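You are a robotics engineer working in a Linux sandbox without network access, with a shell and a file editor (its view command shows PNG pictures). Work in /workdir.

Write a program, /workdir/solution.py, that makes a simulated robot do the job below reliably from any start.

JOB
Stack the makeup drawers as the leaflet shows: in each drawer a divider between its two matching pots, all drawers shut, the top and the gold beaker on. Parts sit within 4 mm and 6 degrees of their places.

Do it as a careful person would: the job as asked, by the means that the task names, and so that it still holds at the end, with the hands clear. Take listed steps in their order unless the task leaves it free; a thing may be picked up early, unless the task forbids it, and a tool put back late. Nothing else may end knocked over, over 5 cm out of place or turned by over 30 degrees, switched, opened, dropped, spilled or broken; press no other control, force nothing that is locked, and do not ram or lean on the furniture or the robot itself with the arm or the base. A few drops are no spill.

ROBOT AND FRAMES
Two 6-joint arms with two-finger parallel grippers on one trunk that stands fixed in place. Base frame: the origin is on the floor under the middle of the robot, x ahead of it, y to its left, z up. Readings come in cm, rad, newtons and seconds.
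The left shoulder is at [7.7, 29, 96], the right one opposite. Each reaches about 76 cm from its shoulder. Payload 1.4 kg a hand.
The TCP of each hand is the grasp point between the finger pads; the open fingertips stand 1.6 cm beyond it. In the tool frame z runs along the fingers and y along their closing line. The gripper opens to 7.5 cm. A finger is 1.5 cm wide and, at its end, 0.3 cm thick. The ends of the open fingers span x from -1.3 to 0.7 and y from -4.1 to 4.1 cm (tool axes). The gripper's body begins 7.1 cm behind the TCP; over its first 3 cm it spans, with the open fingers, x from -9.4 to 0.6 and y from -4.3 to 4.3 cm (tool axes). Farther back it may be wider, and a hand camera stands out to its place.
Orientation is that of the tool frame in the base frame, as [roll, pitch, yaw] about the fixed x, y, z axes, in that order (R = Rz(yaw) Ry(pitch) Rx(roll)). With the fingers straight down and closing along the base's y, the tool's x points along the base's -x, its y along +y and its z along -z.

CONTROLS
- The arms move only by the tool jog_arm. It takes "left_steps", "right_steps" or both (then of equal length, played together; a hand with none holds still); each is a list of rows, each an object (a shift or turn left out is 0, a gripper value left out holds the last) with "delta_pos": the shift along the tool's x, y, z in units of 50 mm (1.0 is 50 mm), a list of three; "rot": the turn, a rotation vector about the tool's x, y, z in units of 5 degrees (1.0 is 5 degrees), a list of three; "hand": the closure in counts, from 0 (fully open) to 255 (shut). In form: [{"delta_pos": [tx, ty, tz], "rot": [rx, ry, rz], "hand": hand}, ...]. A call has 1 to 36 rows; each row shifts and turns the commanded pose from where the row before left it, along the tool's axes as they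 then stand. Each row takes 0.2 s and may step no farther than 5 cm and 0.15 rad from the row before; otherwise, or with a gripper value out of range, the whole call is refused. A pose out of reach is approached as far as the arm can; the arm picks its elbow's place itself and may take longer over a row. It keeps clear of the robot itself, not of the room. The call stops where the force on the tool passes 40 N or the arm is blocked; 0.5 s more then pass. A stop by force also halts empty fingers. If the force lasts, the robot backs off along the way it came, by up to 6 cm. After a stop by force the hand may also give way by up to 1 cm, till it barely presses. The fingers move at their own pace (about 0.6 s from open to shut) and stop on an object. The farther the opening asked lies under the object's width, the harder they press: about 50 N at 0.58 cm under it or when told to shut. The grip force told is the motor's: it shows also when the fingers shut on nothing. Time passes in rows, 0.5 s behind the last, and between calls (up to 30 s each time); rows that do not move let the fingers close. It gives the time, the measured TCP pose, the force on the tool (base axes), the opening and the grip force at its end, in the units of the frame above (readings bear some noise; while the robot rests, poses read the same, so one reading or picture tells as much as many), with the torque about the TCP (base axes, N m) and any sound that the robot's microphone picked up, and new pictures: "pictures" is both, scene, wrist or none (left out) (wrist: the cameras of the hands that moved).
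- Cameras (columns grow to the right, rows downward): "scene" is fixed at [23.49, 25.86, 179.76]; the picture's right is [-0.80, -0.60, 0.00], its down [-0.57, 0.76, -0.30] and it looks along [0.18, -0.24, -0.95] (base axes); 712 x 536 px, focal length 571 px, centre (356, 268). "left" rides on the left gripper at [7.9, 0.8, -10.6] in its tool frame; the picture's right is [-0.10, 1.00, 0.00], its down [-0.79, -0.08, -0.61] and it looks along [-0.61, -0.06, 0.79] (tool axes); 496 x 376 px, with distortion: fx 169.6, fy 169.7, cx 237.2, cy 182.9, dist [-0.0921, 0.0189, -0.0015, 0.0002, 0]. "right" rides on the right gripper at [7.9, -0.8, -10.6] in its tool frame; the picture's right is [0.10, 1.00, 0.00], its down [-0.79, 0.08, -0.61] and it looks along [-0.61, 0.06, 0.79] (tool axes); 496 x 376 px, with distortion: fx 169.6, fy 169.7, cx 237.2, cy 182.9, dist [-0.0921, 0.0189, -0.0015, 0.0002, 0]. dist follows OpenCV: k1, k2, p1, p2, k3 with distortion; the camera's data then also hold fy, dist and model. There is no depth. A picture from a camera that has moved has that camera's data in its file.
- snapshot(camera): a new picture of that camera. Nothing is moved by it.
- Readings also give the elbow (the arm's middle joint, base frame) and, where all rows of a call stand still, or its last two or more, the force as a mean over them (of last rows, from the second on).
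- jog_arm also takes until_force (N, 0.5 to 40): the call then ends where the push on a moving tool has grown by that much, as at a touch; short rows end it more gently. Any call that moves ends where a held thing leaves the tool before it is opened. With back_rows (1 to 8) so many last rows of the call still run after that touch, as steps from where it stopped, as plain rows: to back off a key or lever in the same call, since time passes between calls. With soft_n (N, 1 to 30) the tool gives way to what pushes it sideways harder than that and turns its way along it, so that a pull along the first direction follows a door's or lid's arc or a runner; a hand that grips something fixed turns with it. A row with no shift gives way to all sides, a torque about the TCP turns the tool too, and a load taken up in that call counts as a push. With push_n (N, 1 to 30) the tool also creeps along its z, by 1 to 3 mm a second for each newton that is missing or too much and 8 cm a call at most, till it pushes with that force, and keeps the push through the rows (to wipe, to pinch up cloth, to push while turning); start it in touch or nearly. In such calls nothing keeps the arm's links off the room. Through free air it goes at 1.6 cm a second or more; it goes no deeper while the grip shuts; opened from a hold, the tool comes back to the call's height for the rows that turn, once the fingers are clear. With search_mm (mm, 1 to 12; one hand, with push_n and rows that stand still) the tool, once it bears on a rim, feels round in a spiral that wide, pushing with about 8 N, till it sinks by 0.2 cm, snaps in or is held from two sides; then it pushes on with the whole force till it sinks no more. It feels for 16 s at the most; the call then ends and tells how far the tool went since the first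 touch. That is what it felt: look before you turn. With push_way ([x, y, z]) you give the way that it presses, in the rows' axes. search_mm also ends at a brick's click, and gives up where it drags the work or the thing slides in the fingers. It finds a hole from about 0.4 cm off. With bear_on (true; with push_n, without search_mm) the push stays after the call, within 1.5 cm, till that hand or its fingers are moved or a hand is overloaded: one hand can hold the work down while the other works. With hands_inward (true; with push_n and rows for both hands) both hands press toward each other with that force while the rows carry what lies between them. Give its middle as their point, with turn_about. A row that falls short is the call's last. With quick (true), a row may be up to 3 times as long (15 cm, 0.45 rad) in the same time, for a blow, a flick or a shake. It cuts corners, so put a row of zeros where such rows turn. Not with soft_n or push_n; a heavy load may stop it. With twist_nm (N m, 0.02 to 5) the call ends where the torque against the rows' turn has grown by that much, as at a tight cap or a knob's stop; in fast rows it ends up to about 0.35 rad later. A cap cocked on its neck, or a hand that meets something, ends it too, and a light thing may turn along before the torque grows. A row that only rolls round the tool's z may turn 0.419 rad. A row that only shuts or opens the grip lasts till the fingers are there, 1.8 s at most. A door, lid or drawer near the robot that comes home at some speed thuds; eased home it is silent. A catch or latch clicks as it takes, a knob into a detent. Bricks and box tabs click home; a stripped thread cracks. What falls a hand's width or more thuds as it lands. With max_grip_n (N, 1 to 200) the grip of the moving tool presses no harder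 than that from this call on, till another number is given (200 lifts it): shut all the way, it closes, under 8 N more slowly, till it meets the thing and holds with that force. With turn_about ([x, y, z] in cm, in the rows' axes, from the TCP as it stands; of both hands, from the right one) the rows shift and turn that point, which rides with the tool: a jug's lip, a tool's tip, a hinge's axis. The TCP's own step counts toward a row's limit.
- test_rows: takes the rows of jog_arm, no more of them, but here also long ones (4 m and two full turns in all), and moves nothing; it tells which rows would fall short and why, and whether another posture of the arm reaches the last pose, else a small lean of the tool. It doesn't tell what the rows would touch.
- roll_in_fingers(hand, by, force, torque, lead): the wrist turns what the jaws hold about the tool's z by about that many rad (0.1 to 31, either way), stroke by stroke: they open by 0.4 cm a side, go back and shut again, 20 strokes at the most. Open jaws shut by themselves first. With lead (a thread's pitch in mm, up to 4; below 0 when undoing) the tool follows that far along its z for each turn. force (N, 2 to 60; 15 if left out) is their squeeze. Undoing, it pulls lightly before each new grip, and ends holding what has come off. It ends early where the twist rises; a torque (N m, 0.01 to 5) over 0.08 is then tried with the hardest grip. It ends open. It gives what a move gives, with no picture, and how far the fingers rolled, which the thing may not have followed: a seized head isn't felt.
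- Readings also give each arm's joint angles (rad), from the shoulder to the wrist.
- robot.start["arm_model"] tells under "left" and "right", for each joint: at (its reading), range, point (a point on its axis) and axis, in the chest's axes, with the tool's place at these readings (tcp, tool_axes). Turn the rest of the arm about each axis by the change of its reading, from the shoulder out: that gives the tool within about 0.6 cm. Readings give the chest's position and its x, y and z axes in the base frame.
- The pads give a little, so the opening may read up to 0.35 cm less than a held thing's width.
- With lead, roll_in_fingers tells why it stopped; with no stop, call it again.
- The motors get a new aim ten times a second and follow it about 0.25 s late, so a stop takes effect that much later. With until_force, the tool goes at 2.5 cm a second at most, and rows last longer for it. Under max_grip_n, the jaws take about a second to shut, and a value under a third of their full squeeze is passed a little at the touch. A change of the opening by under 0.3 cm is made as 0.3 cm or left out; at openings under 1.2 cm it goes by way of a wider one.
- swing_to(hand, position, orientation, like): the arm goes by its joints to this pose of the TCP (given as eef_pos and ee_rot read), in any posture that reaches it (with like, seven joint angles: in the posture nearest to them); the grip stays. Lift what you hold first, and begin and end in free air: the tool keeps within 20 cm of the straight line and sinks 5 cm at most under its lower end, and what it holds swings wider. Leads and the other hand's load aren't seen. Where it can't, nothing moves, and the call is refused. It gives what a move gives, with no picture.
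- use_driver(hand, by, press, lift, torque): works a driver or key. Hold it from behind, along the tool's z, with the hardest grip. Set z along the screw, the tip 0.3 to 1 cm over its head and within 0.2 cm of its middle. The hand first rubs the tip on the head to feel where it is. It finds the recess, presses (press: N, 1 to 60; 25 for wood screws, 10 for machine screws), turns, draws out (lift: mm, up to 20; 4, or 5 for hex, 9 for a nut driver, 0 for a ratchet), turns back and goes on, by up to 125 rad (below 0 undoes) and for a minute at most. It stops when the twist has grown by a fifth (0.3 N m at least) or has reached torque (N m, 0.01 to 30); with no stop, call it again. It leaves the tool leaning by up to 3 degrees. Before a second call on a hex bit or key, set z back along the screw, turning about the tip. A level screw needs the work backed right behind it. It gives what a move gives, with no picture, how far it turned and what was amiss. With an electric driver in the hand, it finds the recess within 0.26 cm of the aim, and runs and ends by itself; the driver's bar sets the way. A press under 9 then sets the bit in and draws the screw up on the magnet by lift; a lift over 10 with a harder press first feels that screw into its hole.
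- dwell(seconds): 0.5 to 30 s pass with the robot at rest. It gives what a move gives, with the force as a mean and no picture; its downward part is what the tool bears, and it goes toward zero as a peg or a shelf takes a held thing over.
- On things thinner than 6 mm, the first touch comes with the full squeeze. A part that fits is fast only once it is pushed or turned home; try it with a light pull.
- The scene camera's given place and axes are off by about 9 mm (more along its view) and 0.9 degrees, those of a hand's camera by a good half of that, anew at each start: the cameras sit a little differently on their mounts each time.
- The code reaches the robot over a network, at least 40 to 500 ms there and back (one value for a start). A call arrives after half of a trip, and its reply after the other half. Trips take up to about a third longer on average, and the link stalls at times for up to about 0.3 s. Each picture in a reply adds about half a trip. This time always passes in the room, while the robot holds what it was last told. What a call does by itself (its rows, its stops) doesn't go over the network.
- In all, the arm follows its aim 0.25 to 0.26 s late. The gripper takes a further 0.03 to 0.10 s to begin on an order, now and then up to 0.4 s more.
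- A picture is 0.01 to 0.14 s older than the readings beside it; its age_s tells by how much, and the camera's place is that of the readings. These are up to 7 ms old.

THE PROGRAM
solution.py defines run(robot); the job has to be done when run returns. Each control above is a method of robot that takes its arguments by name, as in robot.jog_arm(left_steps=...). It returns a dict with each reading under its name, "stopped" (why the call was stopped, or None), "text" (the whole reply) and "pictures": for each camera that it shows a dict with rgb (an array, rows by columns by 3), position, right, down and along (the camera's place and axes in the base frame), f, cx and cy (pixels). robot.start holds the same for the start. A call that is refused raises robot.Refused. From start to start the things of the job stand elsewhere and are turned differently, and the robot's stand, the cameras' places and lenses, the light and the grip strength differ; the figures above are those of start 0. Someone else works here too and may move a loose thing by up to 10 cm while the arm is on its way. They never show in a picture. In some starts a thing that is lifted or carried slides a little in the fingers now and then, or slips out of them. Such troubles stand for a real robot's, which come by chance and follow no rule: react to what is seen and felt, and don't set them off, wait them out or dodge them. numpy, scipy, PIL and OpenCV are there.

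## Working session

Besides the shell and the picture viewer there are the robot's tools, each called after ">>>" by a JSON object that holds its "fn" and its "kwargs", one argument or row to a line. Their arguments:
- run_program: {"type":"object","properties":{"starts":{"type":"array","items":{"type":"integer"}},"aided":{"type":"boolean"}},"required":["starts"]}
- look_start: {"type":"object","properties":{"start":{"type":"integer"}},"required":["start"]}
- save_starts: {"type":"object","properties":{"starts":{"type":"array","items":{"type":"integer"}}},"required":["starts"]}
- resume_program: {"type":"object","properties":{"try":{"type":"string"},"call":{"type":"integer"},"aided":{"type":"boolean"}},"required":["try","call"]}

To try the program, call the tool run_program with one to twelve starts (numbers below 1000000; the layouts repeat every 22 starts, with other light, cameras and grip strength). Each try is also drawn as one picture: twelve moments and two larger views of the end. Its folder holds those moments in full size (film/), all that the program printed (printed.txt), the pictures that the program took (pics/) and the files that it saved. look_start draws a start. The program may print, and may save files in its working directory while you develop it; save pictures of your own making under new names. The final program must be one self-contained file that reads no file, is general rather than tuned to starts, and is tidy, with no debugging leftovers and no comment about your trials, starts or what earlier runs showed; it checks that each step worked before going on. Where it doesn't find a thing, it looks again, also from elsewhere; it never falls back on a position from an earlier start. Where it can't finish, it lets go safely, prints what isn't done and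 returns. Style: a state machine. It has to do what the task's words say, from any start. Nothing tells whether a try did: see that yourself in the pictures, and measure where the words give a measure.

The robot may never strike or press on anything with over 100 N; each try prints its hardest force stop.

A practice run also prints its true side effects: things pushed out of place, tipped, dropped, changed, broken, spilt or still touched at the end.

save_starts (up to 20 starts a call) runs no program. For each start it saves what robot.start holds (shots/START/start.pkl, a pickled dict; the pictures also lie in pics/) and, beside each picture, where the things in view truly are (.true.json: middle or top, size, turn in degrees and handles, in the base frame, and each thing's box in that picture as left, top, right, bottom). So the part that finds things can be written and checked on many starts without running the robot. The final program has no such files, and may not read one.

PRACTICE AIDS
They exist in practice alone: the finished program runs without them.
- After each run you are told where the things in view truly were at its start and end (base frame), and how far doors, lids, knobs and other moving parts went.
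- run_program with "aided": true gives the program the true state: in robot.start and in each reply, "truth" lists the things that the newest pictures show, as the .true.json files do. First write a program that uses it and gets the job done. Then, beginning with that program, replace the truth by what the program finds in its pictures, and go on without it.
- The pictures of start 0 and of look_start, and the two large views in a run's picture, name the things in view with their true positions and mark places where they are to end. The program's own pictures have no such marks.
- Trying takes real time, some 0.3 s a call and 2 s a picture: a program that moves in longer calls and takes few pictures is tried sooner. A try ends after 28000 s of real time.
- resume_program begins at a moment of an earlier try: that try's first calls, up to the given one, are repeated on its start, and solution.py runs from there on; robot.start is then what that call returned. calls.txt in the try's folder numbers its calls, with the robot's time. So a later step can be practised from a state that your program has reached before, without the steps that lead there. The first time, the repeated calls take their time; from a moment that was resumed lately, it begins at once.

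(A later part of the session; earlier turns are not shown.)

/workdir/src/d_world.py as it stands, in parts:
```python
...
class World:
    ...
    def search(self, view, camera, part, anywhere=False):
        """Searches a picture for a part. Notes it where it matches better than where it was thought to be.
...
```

```bash
cd /workdir; cat > dev/dm.py <<'E'
import re,glob,sys
rows=[]
for run in sorted(sum([glob.glob('/workdir/runs/'+p) for p in sys.argv[1:]],[])):
    for s in open(run+'/log.txt').read().split('APPROACH')[1:]:
        if 'divider' not in s.split('\n')[0]: continue
        L=s.split('\n');tilt=re.search(r'tilt (\d+)',s).group(1)
        for i,l in enumerate(L):
            if ' enter ' in l:
                g=lambda l:re.search(r'#(\d+).*Fz(\S+).*P@g (\S+) (\S+) (\S+)/(\S+) (\S+) (\S+) TRUE (\S+) (\S+) (\S+) (\S+) t(\d+)',l)
                a,b=g(L[i-1]),g(l)
                if a and b: rows.append((run[-3:],tilt,'back_ou' in L[i+1],a.groups(),b.groups()))
for r,t,m,a,b in rows:
    if m: print(r,'t'+t,'#'+b[0],'before',*a[2:5],'/',*a[5:8],'T',*a[8:11],'| after',*b[2:5],'/',*b[5:8],'T',*b[8:13],'Fz',b[1])
import numpy as np
for m in(0,1):
    A=np.array([[float(x) for x in a[8:11]]+[float(x) for x in b[8:11]] for r,t,k,a,b in rows if k==m]);print('miss' if m else 'ok',len(A),A.mean(0).round(1),A.std(0).round(1))
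E
python dev/dm.py '020_start14*'; python dev/dm.py '014*' '015*' | tail -4
```

```text
143 t46 #185 before -0.4 -1.8 41.2 / -3.9 0.2 -0.5 T -0.9 -2.0 41.7 | after -1.4 2.8 28.0 / 0.9 0.2 0.2 T -0.9 0.0 29.7 2 1 Fz 4
143 t46 #190 before 0.4 -4.4 40.8 / -4.2 0.1 -0.2 T 1.1 -5.0 42.7 | after -1.7 2.6 27.7 / 0.8 0.4 -0.1 T -0.9 0.0 29.7 2 1 Fz 4
143 t46 #193 before -0.1 0.7 40.5 / -4.1 -0.0 0.2 T 1.1 -0.0 42.7 | after -1.0 2.6 27.5 / 1.0 0.3 -0.0 T -0.9 0.0 29.7 2 2 Fz 3
143 t46 #196 before 0.6 -0.7 41.5 / -4.0 0.1 -0.1 T 1.1 -1.0 42.7 | after -1.8 2.4 27.6 / 0.7 0.7 0.1 T -0.9 0.0 29.7 2 1 Fz 4
143 t46 #199 before -0.1 -3.6 41.0 / -4.2 0.2 0.2 T 0.1 -4.0 42.7 | after -0.6 2.2 26.8 / 0.9 0.5 -0.3 T 0.1 -0.0 28.7 1 2 Fz 4
143 t19 #213 before -0.7 -2.2 41.7 / -3.8 0.2 0.3 T 0.1 -2.0 42.7 | after 0.1 -1.2 30.9 / -0.2 0.6 0.4 T 2.1 -2.0 31.7 0 2 Fz 8
143 t19 #217 before 0.0 -4.3 41.5 / -4.2 -0.1 0.2 T 2.1 -4.0 42.7 | after 0.1 -1.4 30.9 / -0.3 0.8 0.2 T 2.1 -2.0 31.7 0 2 Fz 7
145 t19 #128 before 0.8 -2.5 42.0 / -4.1 0.1 -0.0 T 1.3 -3.2 42.7 | after -1.2 -0.2 33.3 / 0.9 0.6 0.2 T -0.6 -2.7 33.7 1 1 Fz 6
145 t19 #131 before -0.5 -4.9 38.8 / -4.2 0.1 0.1 T -0.4 -5.8 38.7 | after -0.2 -1.7 33.2 / 0.7 0.4 -0.1 T 0.1 -3.9 33.7 -0 1 Fz 7
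146 t19 #123 before -0.7 -2.6 41.7 / -3.7 0.2 -0.0 T -0.2 -2.9 42.7 | after 0.8 -1.8 31.4 / 0.1 0.6 -0.1 T 1.7 -2.4 31.7 -0 2 Fz 6
147 t19 #137 before 0.4 -1.6 40.7 / -3.6 0.3 -0.1 T 0.1 -1.0 41.7 | after -1.0 0.2 30.6 / -0.2 0.2 0.4 T -0.9 -2.0 31.7 1 3 Fz 7
147 t19 #140 before 0.4 -3.8 41.8 / -4.1 -0.0 -0.1 T 0.1 -4.0 42.7 | after -1.7 -1.3 31.0 / -0.0 0.3 0.4 T -1.9 -3.0 31.7 1 2 Fz 5
149 t10 #52 before 0.0 -1.7 39.9 / -4.0 -0.0 0.1 T -0.3 -1.7 40.7 | after -1.6 -2.2 30.5 / -1.2 0.2 0.1 T -1.8 -3.3 31.7 1 2 Fz 5
149 t10 #55 before -0.0 -4.8 39.0 / -4.5 -0.1 -0.0 T -0.1 -4.8 40.7 | after -2.0 -2.5 30.3 / -1.3 0.3 0.2 T -2.7 -3.1 31.7 1 2 Fz 5
ok 24 [ 0.1 -1.3 41.7  0.2 -0.1 20.2] [0.9 1.1 1.4 0.3 0.6 2.2]
miss 14 [ 0.4 -3.  42.  -0.4 -1.7 31.2] [0.8 1.7 1.2 1.4 1.4 1.5]
120 t19 #52 before -0.0 -2.4 41.3 / -4.0 -0.1 -0.2 T 0.4 -2.9 42.7 | after -2.2 0.5 28.1 / 0.2 0.7 0.2 T -2.2 -1.1 29.7 -0 1 Fz 3
132 t10 #72 before 0.0 -1.1 41.3 / -4.0 0.0 0.2 T 0.1 -1.0 42.7 | after 0.6 -1.4 30.7 / -0.3 0.3 -0.1 T 0.1 -3.0 32.7 -0 1 Fz 5
ok 51 [ 0.1 -1.4 42.2  0.2 -0.2 20.6] [0.7 1.2 1.3 0.4 0.5 1.7]
miss 2 [ 0.2 -2.  42.7 -1.  -2.  31.2] [0.2 1.  0.  1.2 1.  1.5]
```

```bash
cd /workdir; wc -l src/*.py; ls; ls dev
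```

```text
  145 src/a_basics.py
  164 src/b_shapes.py
  173 src/b_view.py
  221 src/c_arm.py
  412 src/d_world.py
  366 src/e_plan.py
  443 src/f_job.py
 1924 total
dev
pics
runs
shots
solution.py
src
start0
tmp
bf.py
build.sh
cal1.py
cal2.py
cal3.py
cal4.py
cal5.py
calls.py
d1.py
dg.sh
digest.py
dm.py
dr1.py
dt.py
dv.py
e1.py
e2.py
e3.py
e4.py
e5.py
ed.py
exlib.py
fin1.py
fin2.py
geo.py
harness.py
hull.py
hull2.py
hy2.py
hy3.py
hy4.py
hyst.py
k1.py
k2.py
k3.py
kin.py
l.sh
leaf.py
lib.py
m1.py
m2.py
mat.py
mat2.py
miss.py
mk.sh
mont.py
moved.py
p1.py
pl.py
plot.py
pots.py
q1.py
sc.py
show.py
slides.py
stat.py
t1.py
t2.py
t3.py
t4.py
t5.py
t6.py
t7.py
t8.py
t9.py
tip.py
v.py
wh.py
x_pins.py
```

```bash
cd /workdir; cat src/f_job.py | head -420
```

```text
# ---------------------------------------------------------------------------------- the job

MOST_SETBACKS = 12
MOST_MISSES = 5
MOST_GLANCES = 4
MOST_LOOKS = 16
SURVEY_POINTS = TABLE_GRID.reshape(*GRID_SHAPE, 3)[::10, ::10].reshape(-1, 3)


def misplacement(part, place):
    """How far the corners of a part's foot are beside their places, and how high above them."""
    offsets = carry(inverse(place) @ part.pose, part.shape.foot) - part.shape.foot
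    beside = offsets.mean(0, keepdims=True) if part.shape.turns == ROUND else offsets
    return length(beside[:, :2]).max(), offsets[:, 2]


class Job:
    """The state machine. Each state is a method that returns the next one."""

    def __init__(self, robot):
        self.robot, self.world, self.steps = robot, World(robot), leaflet()
        self.planner = Planner(self.world, self.steps)
        self.step = self.plan = self.way = self.busy = self.empty_sag = None
        self.setbacks = self.misses = 0
        self.giving_up = False

    def run(self, state):
        while state:
            try:
                state = state()
            except (Stopped, self.robot.Refused):
                state = self.recover

    # Moves that end with a look

    def watch(self, arm, goals, **options):
        reply = arm.follow(goals, look=True, **options)
        if arm.held and not self.gripping():
            raise Stopped('the hand is empty')
        return self.world.look(arm, reply)

    def travel(self, arm, goal, **options):
        if self.busy not in (None, arm):
            self.park(self.busy)
        self.busy = arm
        return self.watch(arm, self.planner.path(arm, goal), learn=0.7, **options)

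    def adjust(self, arm, goal, step=1.0, **options):
        if length(to_twist(inverse(arm.tool) @ goal) / spread(12, 35)) > 1:
            raise Stopped('too far for a straight move')
        return self.watch(arm, line(arm.tool, goal, step, 0.05 * step), **options)

    def rise(self, arm, height, **options):
        """Lifts the tool by this height, or by as much of it as the arm can reach."""
        goals = raised(arm.tool, np.linspace(0, height, 11))
        return self.adjust(arm, goals[max(np.sum(arm.angles_for(goals)[1] > 0) - 1, 0)], step=0.5, **options)

    def gripping(self):
        return max(self.plan.width - 0.45, 0.1) < self.plan.arm.opening < self.plan.width + 0.3

    def park(self, arm, **options):
        side = np.sign(arm.linkage.foot[1])
        goal = facing_down((20, 37 * side, 96), 25 * side, 12)
        reply = arm.follow(self.planner.path(arm, goal, 4), learn=0.7, **options)
        self.busy = None
        return reply

    # Searching

    def search_scene(self):
        if self.busy:
            self.park(self.busy)
        view = View(self.robot.snapshot(camera='scene')['pictures']['scene'])
        self.world.find_mat(view, self.world.scene_camera()[0])
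        for part in self.world.parts:
            if not part.found:
                self.world.search(view, self.world.scene_camera, part)

    def search_in(self, arm, view, wanted=()):
        for part in self.world.parts:
            if part.doubtful:
                self.world.search(view, arm.camera, part, anywhere=part in wanted)

    def search_table(self, wanted, fewest_looks=0):
        """Looks at the wanted parts from near, and at more and more of the mat while any of them is missing."""
        self.search_scene()
        unseen, visited, looks = SURVEY_POINTS, [], dict.fromkeys(wanted, 0)
        while len(visited) < MOST_LOOKS:
            unseen = unseen[self.world.near_mat(unseen, 4)]
            unclear = [part for part in wanted if part.doubtful and looks[part] < 2]
            suspects, thorough = [part for part in unclear if part.found], len(visited) >= fewest_looks
            points = np.vstack([part.pose[:3, 3] + 2 * Z for part in suspects] + [unseen])
            lookout = self.planner.lookout(points, np.r_[[1] * len(suspects), [0.04] * len(unseen)], visited)
            if not lookout or thorough and not unclear:
                return
            arm, tool, shown = lookout
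            view, _ = self.travel(arm, tool, opening=FULL_OPENING)
            self.world.find_mat(view, arm.camera()[0], NEAR)
            self.search_in(arm, view, wanted if thorough else ())
            unseen, visited = unseen[~shown[len(suspects):]], visited + [tool[:3, 3]]
            for part in itertools.compress(suspects, shown):
                looks[part] += 1
                if looks[part] == 2 and part.found and part.merit < SURE_MATCH:
                    part.mirages.append(part.pose[:3, 3])
                    part.forget()
            if not all(part.found for part in suspects):
                looks.update({part: 0 for part in suspects if not part.found})
                self.search_scene()

    def sight_part(self, move, goal, **options):
        """Moves, and finds the planned part anew. Tells whether it is where it was thought to be."""
        arm, part = self.plan.arm, self.plan.part
        expected, part.merit = part.pose, 0.0
        view, _ = move(arm, goal, **options)
        self.search_in(arm, view, [part])
        if part.merit < GOOD_MATCH:
            return False
        angle, like = yaw_of(inverse(part.pose) @ expected), 2 * np.pi / part.shape.turns
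        part.relabel(angle if part.shape.turns == ROUND else like * round(angle / like))
        return length(to_twist(inverse(expected) @ part.pose) / spread(1.5, 10)) < 1

    def tower_seen(self, merits):
        return any((merits.get(step.part) or 0) > SURE_MATCH for step in self.steps if step.done)

    # Where the part is to go

    @property
    def onto_mat(self):
        return self.plan.spot is not None or not self.step.support

    def target(self):
        return self.planner.goal(self.step) if self.plan.spot is None else self.plan.spot

    def tool_for(self, offset):
        """The tool pose that holds the part at an offset from its target."""
        return self.target() @ offset @ inverse(self.plan.part.relative)

    def hovering(self):
        return self.tool_for(raised(self.step.landing, self.step.hover))

    def misplacement(self, offset=np.eye(4)):
        return misplacement(self.plan.part, self.target() @ offset)

    def steer(self, offset, tolerance):
        """Brings the part to an offset from its target by sight."""
        for attempt in range(5):
            self.adjust(self.plan.arm, self.tool_for(offset), step=0.5)
            beside, heights = self.misplacement(offset)
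            if beside < tolerance + 0.02 * attempt and np.abs(heights).max() < 0.35:
                break

    def sink(self, offsets, circle, pace):
        """Lowers the part through offsets from its target, circling a little so that it finds its way in."""
        way = [raised(offsets[0], (inverse(self.target()) @ self.plan.part.pose - offsets[0])[2, 3])]
        for offset in offsets:
            way += line(way[-1], offset, pace, pace / 4)
        rows = np.arange(len(way))
        radii, angles = circle * np.minimum(np.minimum(rows, rows[::-1]) / 2, 1), rows * np.pi / 3 + self.misses
        twists = radii[:, None] * np.c_[np.cos(angles), np.sin(angles), np.zeros((len(rows), 3)), np.sin(0.6 * angles)]
        twists *= (1, 0.3 if self.step.kind == 'divider' else 1, 0, 0, 0, 0.06)
        self.watch(self.plan.arm, self.tool_for(np.array(way) @ from_twist(twists))[1:], learn=0)
        return self.misplacement()[1].max()

    # States

    def survey(self):
        for arm in self.world.arms:
            self.world.find_fingers(arm, self.robot.start)
            self.world.find_fingers(arm, self.park(arm, opening=FULL_OPENING, look=True))
        self.search_table(self.world.parts, fewest_looks=8)
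        return self.next_step if self.world.base.found and self.planner.choose_site() else self.give_up

    def next_step(self):
        self.step = next((step for step in self.steps if not step.done), None)
        self.setbacks = 0
        if not self.step:
            return self.finish
        if self.step.kind in ('frame', 'top'):
            drawer = [step for step in self.steps if step.done and step.kind == 'drawer'][-1]
            if misplacement(drawer.part, self.planner.goal(drawer))[0] > drawer.leeway:
                self.step, drawer.part.seated = drawer, False
        return self.choose_grip

    def candidates(self):
        spare = [part for part in self.world.parts if part.name == self.step.name and not part.seated]
        return [self.step.part] if self.step.part else spare

    def choose_grip(self):
        if self.setbacks > MOST_SETBACKS:
            return self.give_up
        if not self.step.support and self.setbacks and self.world.base.found:
            self.planner.choose_site()
        parts = [part for part in self.candidates() if part.found]
        self.plan = self.planner.transfer(self.step, parts) if parts else None
        if not self.plan:
            return self.find_again
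        self.plan.part.relabel(self.plan.relabel)
        self.plan.origin = self.plan.part.pose
        return self.approach

    def find_again(self):
        self.setbacks += 3
        for part in self.candidates():
            part.forget()
        self.search_table(self.candidates())
        return self.choose_grip

    def approach(self):
        arm, part, grip = self.plan.arm, self.plan.part, self.plan.grip
        part.doubt(spread((0.3, 0.3, 0), np.array([0, 0, 2])))
        there = self.sight_part(self.travel, raised(part.pose @ grip, PICK_LIFT),
                                opening=self.planner.opening(part, self.plan.width))
        clearest = part.merit
        for attempt in range(4):
            if not there:
                self.setbacks += 0.5
                return self.choose_grip if part.merit > GOOD_MATCH else self.find_again
            above = raised(part.pose @ grip, 3.4)
            if attempt and length(to_twist(inverse(above) @ arm.tool) / spread((0.3, 0.25, 0.6), 2.5)) < 1:
                break
            there = self.sight_part(self.adjust, above)
            clearest = max(clearest, part.merit)
        if clearest < SURE_MATCH:
            self.planner.failed_picks[arm].append(self.plan.origin @ grip)
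            return self.find_again
        return self.grasp if there else self.recover

    def grasp(self):
        arm, part, grip = self.plan.arm, self.plan.part, self.plan.grip
        for _ in range(3):
            self.adjust(arm, part.pose @ grip, step=0.6, learn=0.15)
            error = to_twist(inverse(arm.tool) @ part.pose @ grip)
            if length(error / spread(1.5, 15)) > 1:
                return self.recover
            if length(error / spread((0.3, 0.2, 0.3), 2.5)) < 1:
                break
        else:
            return self.recover
        arm.grip(0, max_grip_n=self.plan.squeeze)
        if not self.gripping():
            arm.grip(self.planner.opening(part, self.plan.width))
            self.rise(arm, 4)
            return self.find_again
        # The pads centre the part between them, and leave its place along them as it is.
        error = to_twist(inverse(arm.tool) @ part.pose @ grip)
        part.put(arm.tool @ from_twist(error * (1, 0, 1, 0, 1, 0)) @ inverse(grip), np.zeros(6), arm)
        part.doubt(spread((0.1, 0.07, 0.1), 1), grip)
        arm.held, self.step.part, self.empty_sag, self.misses = part, part, arm.sag, 0
        beside, heights = self.misplacement()
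        if self.step.kind == 'drawer' and not self.onto_mat and beside < 4 and heights.max() < self.step.headroom:
            return self.slide_shut
        return self.lift

    def lift(self):
        arm = self.plan.arm
        height = arm.tool[2, 3] + 3.5
        for _ in range(2):
            if arm.tool[2, 3] < height - 1.2:
                self.rise(arm, height - arm.tool[2, 3], learn=0.85)
        return self.bring

    def bring(self):
        arm = self.plan.arm
        if self.onto_mat:
            self.travel(arm, self.tool_for(shift(z=2)))
            return self.stand_on_mat
        if not self.planner.can_seat(arm, self.step):
            return self.set_aside
        self.world.base.doubt(spread((0.1, 0.1, 0), np.array([0, 0, 0.5])))
        _, merits = self.travel(arm, self.hovering())
        return self.line_up if self.tower_seen(merits) else self.find_tower

    def set_aside(self):
        """Takes the load to a free spot on the mat, where it can be gripped anew."""
        self.setbacks += 2
        self.plan.spot = self.planner.spot_for_load(self.plan.arm, self.plan.origin)
        return self.let_go if self.plan.spot is None else self.bring

    def find_tower(self):
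        """Looks past the load from other places."""
        arm, base, visited = self.plan.arm, self.world.base, []
        self.setbacks += 1
        view, _ = self.rise(arm, 1)
        while len(visited) < MOST_GLANCES:
            goal = self.planner.glance(arm, view, self.hovering(), visited)
            if goal is None:
                break
            visited.append(goal[:3, 3])
            view, merits = self.travel(arm, goal)
            if not self.tower_seen(merits):
                base.doubt(spread((0.7, 0.7, 0), np.array([0, 0, 4])))
                merits = self.world.observe(view, arm.camera)
            if self.tower_seen(merits):
                self.travel(arm, self.hovering())
                return self.line_up
            base.merit = 0.0
            if self.world.search(view, arm.camera, base) and self.setbacks <= MOST_SETBACKS:
                return self.bring
        return self.set_aside

    def stand_on_mat(self):
        self.adjust(self.plan.arm, self.tool_for(shift(z=0.9)), step=0.5)
        self.sink([shift(z=-0.6)], 0, 0.15)
        return self.release

    def line_up(self):
        arm = self.plan.arm
        self.way = max(self.step.ways_in(self.misses), key=lambda way: arm.angles_for(self.tool_for(way))[1].min())
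        if self.planner.can_seat(arm, self.step):
            self.steer(self.way[0], 0.13)
            if self.step.kind in ('frame', 'top', 'beaker'):
                self.steer(raised(self.way[0], -0.5), 0.07)
        if self.planner.can_seat(arm, self.step):
            return self.enter
        self.rise(arm, 2)
        return self.set_aside

    def enter(self):
        reached = self.sink(self.way[1:], 0.04 * max(self.misses - 1, 0), 0.09)
        return self.seat if reached < 0.8 * self.step.mouth else self.back_out

    def seat(self):
        step = self.step
        for _ in range(3 * (step.kind == 'pot')):
            self.steer(shift(z=0.4), 0.08)
            self.sink([shift(z=-0.05)], 0, 0.1)
            if self.misplacement()[0] < 0.16:
                break
        for press in (0.3, 0.8, 1.5):
            if self.misplacement()[1].max() < step.headroom / 2:
                break
            self.sink([raised(step.landing, -press)], 0.08 * press, 0.25)
        if self.misplacement()[1].max() > step.headroom:
            return self.back_out
        return self.slide_shut if step.kind == 'drawer' else self.release

    def slide_shut(self):
        for press in (0.15, 0.35):
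            self.adjust(self.plan.arm, self.tool_for(shift(0, press, -0.05)), step=0.15, learn=0)
            if (inverse(self.target()) @ self.plan.part.pose)[1, 3] > -0.1:
                break
        return self.release

    def back_out(self):
        self.misses += 1
        self.rise(self.plan.arm, self.step.mouth + 1.0 - self.misplacement()[1].min(), learn=0)
        return self.line_up if self.misses < MOST_MISSES else self.set_aside

    def release(self):
        arm, part = self.plan.arm, self.plan.part
        resting = part.pose
        arm.held, arm.sag = None, self.empty_sag
        if self.onto_mat:
            self.world.lay(part, resting, 0.3, 2)
        else:
            part.put(resting, spread(0.12, 1.2), self.world.base)
        arm.grip(self.plan.width + 1.1)
        part.merit = 0.0
        self.rise(arm, 4, learn=0.7)
        return self.finish if self.giving_up else self.check

    def check(self):
        step, part = self.step, self.plan.part
        if part.merit < SURE_MATCH:
            part.doubt(spread(0.5, 4))
            self.rise(self.plan.arm, 2)
        if part.merit < GOOD_MATCH:
            return self.find_again
        beside, heights = self.misplacement()
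        if self.plan.spot is not None or step.support and (beside > step.leeway or heights.max() > step.headroom):
            self.setbacks += 1
            return self.choose_grip
        if step.support:
            part.put(self.target(), spread((0.03, 0.008, 0.02), np.array([0.1, 0.1, 0.2])), self.world.base)
        part.seated = True
        return self.next_step

    def recover(self):
        """Backs off after a stop or a failed grip, and goes on from what the hand still holds."""
        arm = self.busy
        self.setbacks += 1
        if arm and arm.held and not self.gripping():
            return self.find_dropped
        if self.setbacks > MOST_SETBACKS + 4:
            return self.let_go if arm and arm.held else self.report
        if arm:
            self.rise(arm, 4, learn=0)
        if self.giving_up or self.setbacks > MOST_SETBACKS:
            return self.give_up
        if not (arm and arm.held):
            if self.plan:
                self.planner.failed_picks[self.plan.arm].append(self.plan.origin @ self.plan.grip)
            return self.choose_grip if self.step else self.survey
        if self.onto_mat and self.misplacement()[0] < 6:
            self.planner.blocked_spots.append((arm.held.shape, self.target()))
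            return self.set_aside
        return self.bring

    def find_dropped(self):
        arm, part = self.plan.arm, self.plan.part
        arm.held, arm.sag = None, self.empty_sag
        part.forget()
        view, _ = self.rise(arm, 5, opening=self.plan.width + 1.1)
        if not self.onto_mat:
            merit, T = self.world.best_match(view, arm.camera()[0], part, [self.target()])
            if merit > SURE_MATCH:
                part.put(T, spread(0.12, 1.2), self.world.base)
                return self.check
        self.search_in(arm, view, [part])
        return self.choose_grip

    def give_up(self):
        self.giving_up = True
        return self.set_aside if self.busy and self.busy.held else self.finish

    def let_go(self):
        """The last resort: lowers the load until it is borne, and opens the hand."""
        arm, self.giving_up = self.plan.arm, True
        part, arm.held = arm.held, None
```

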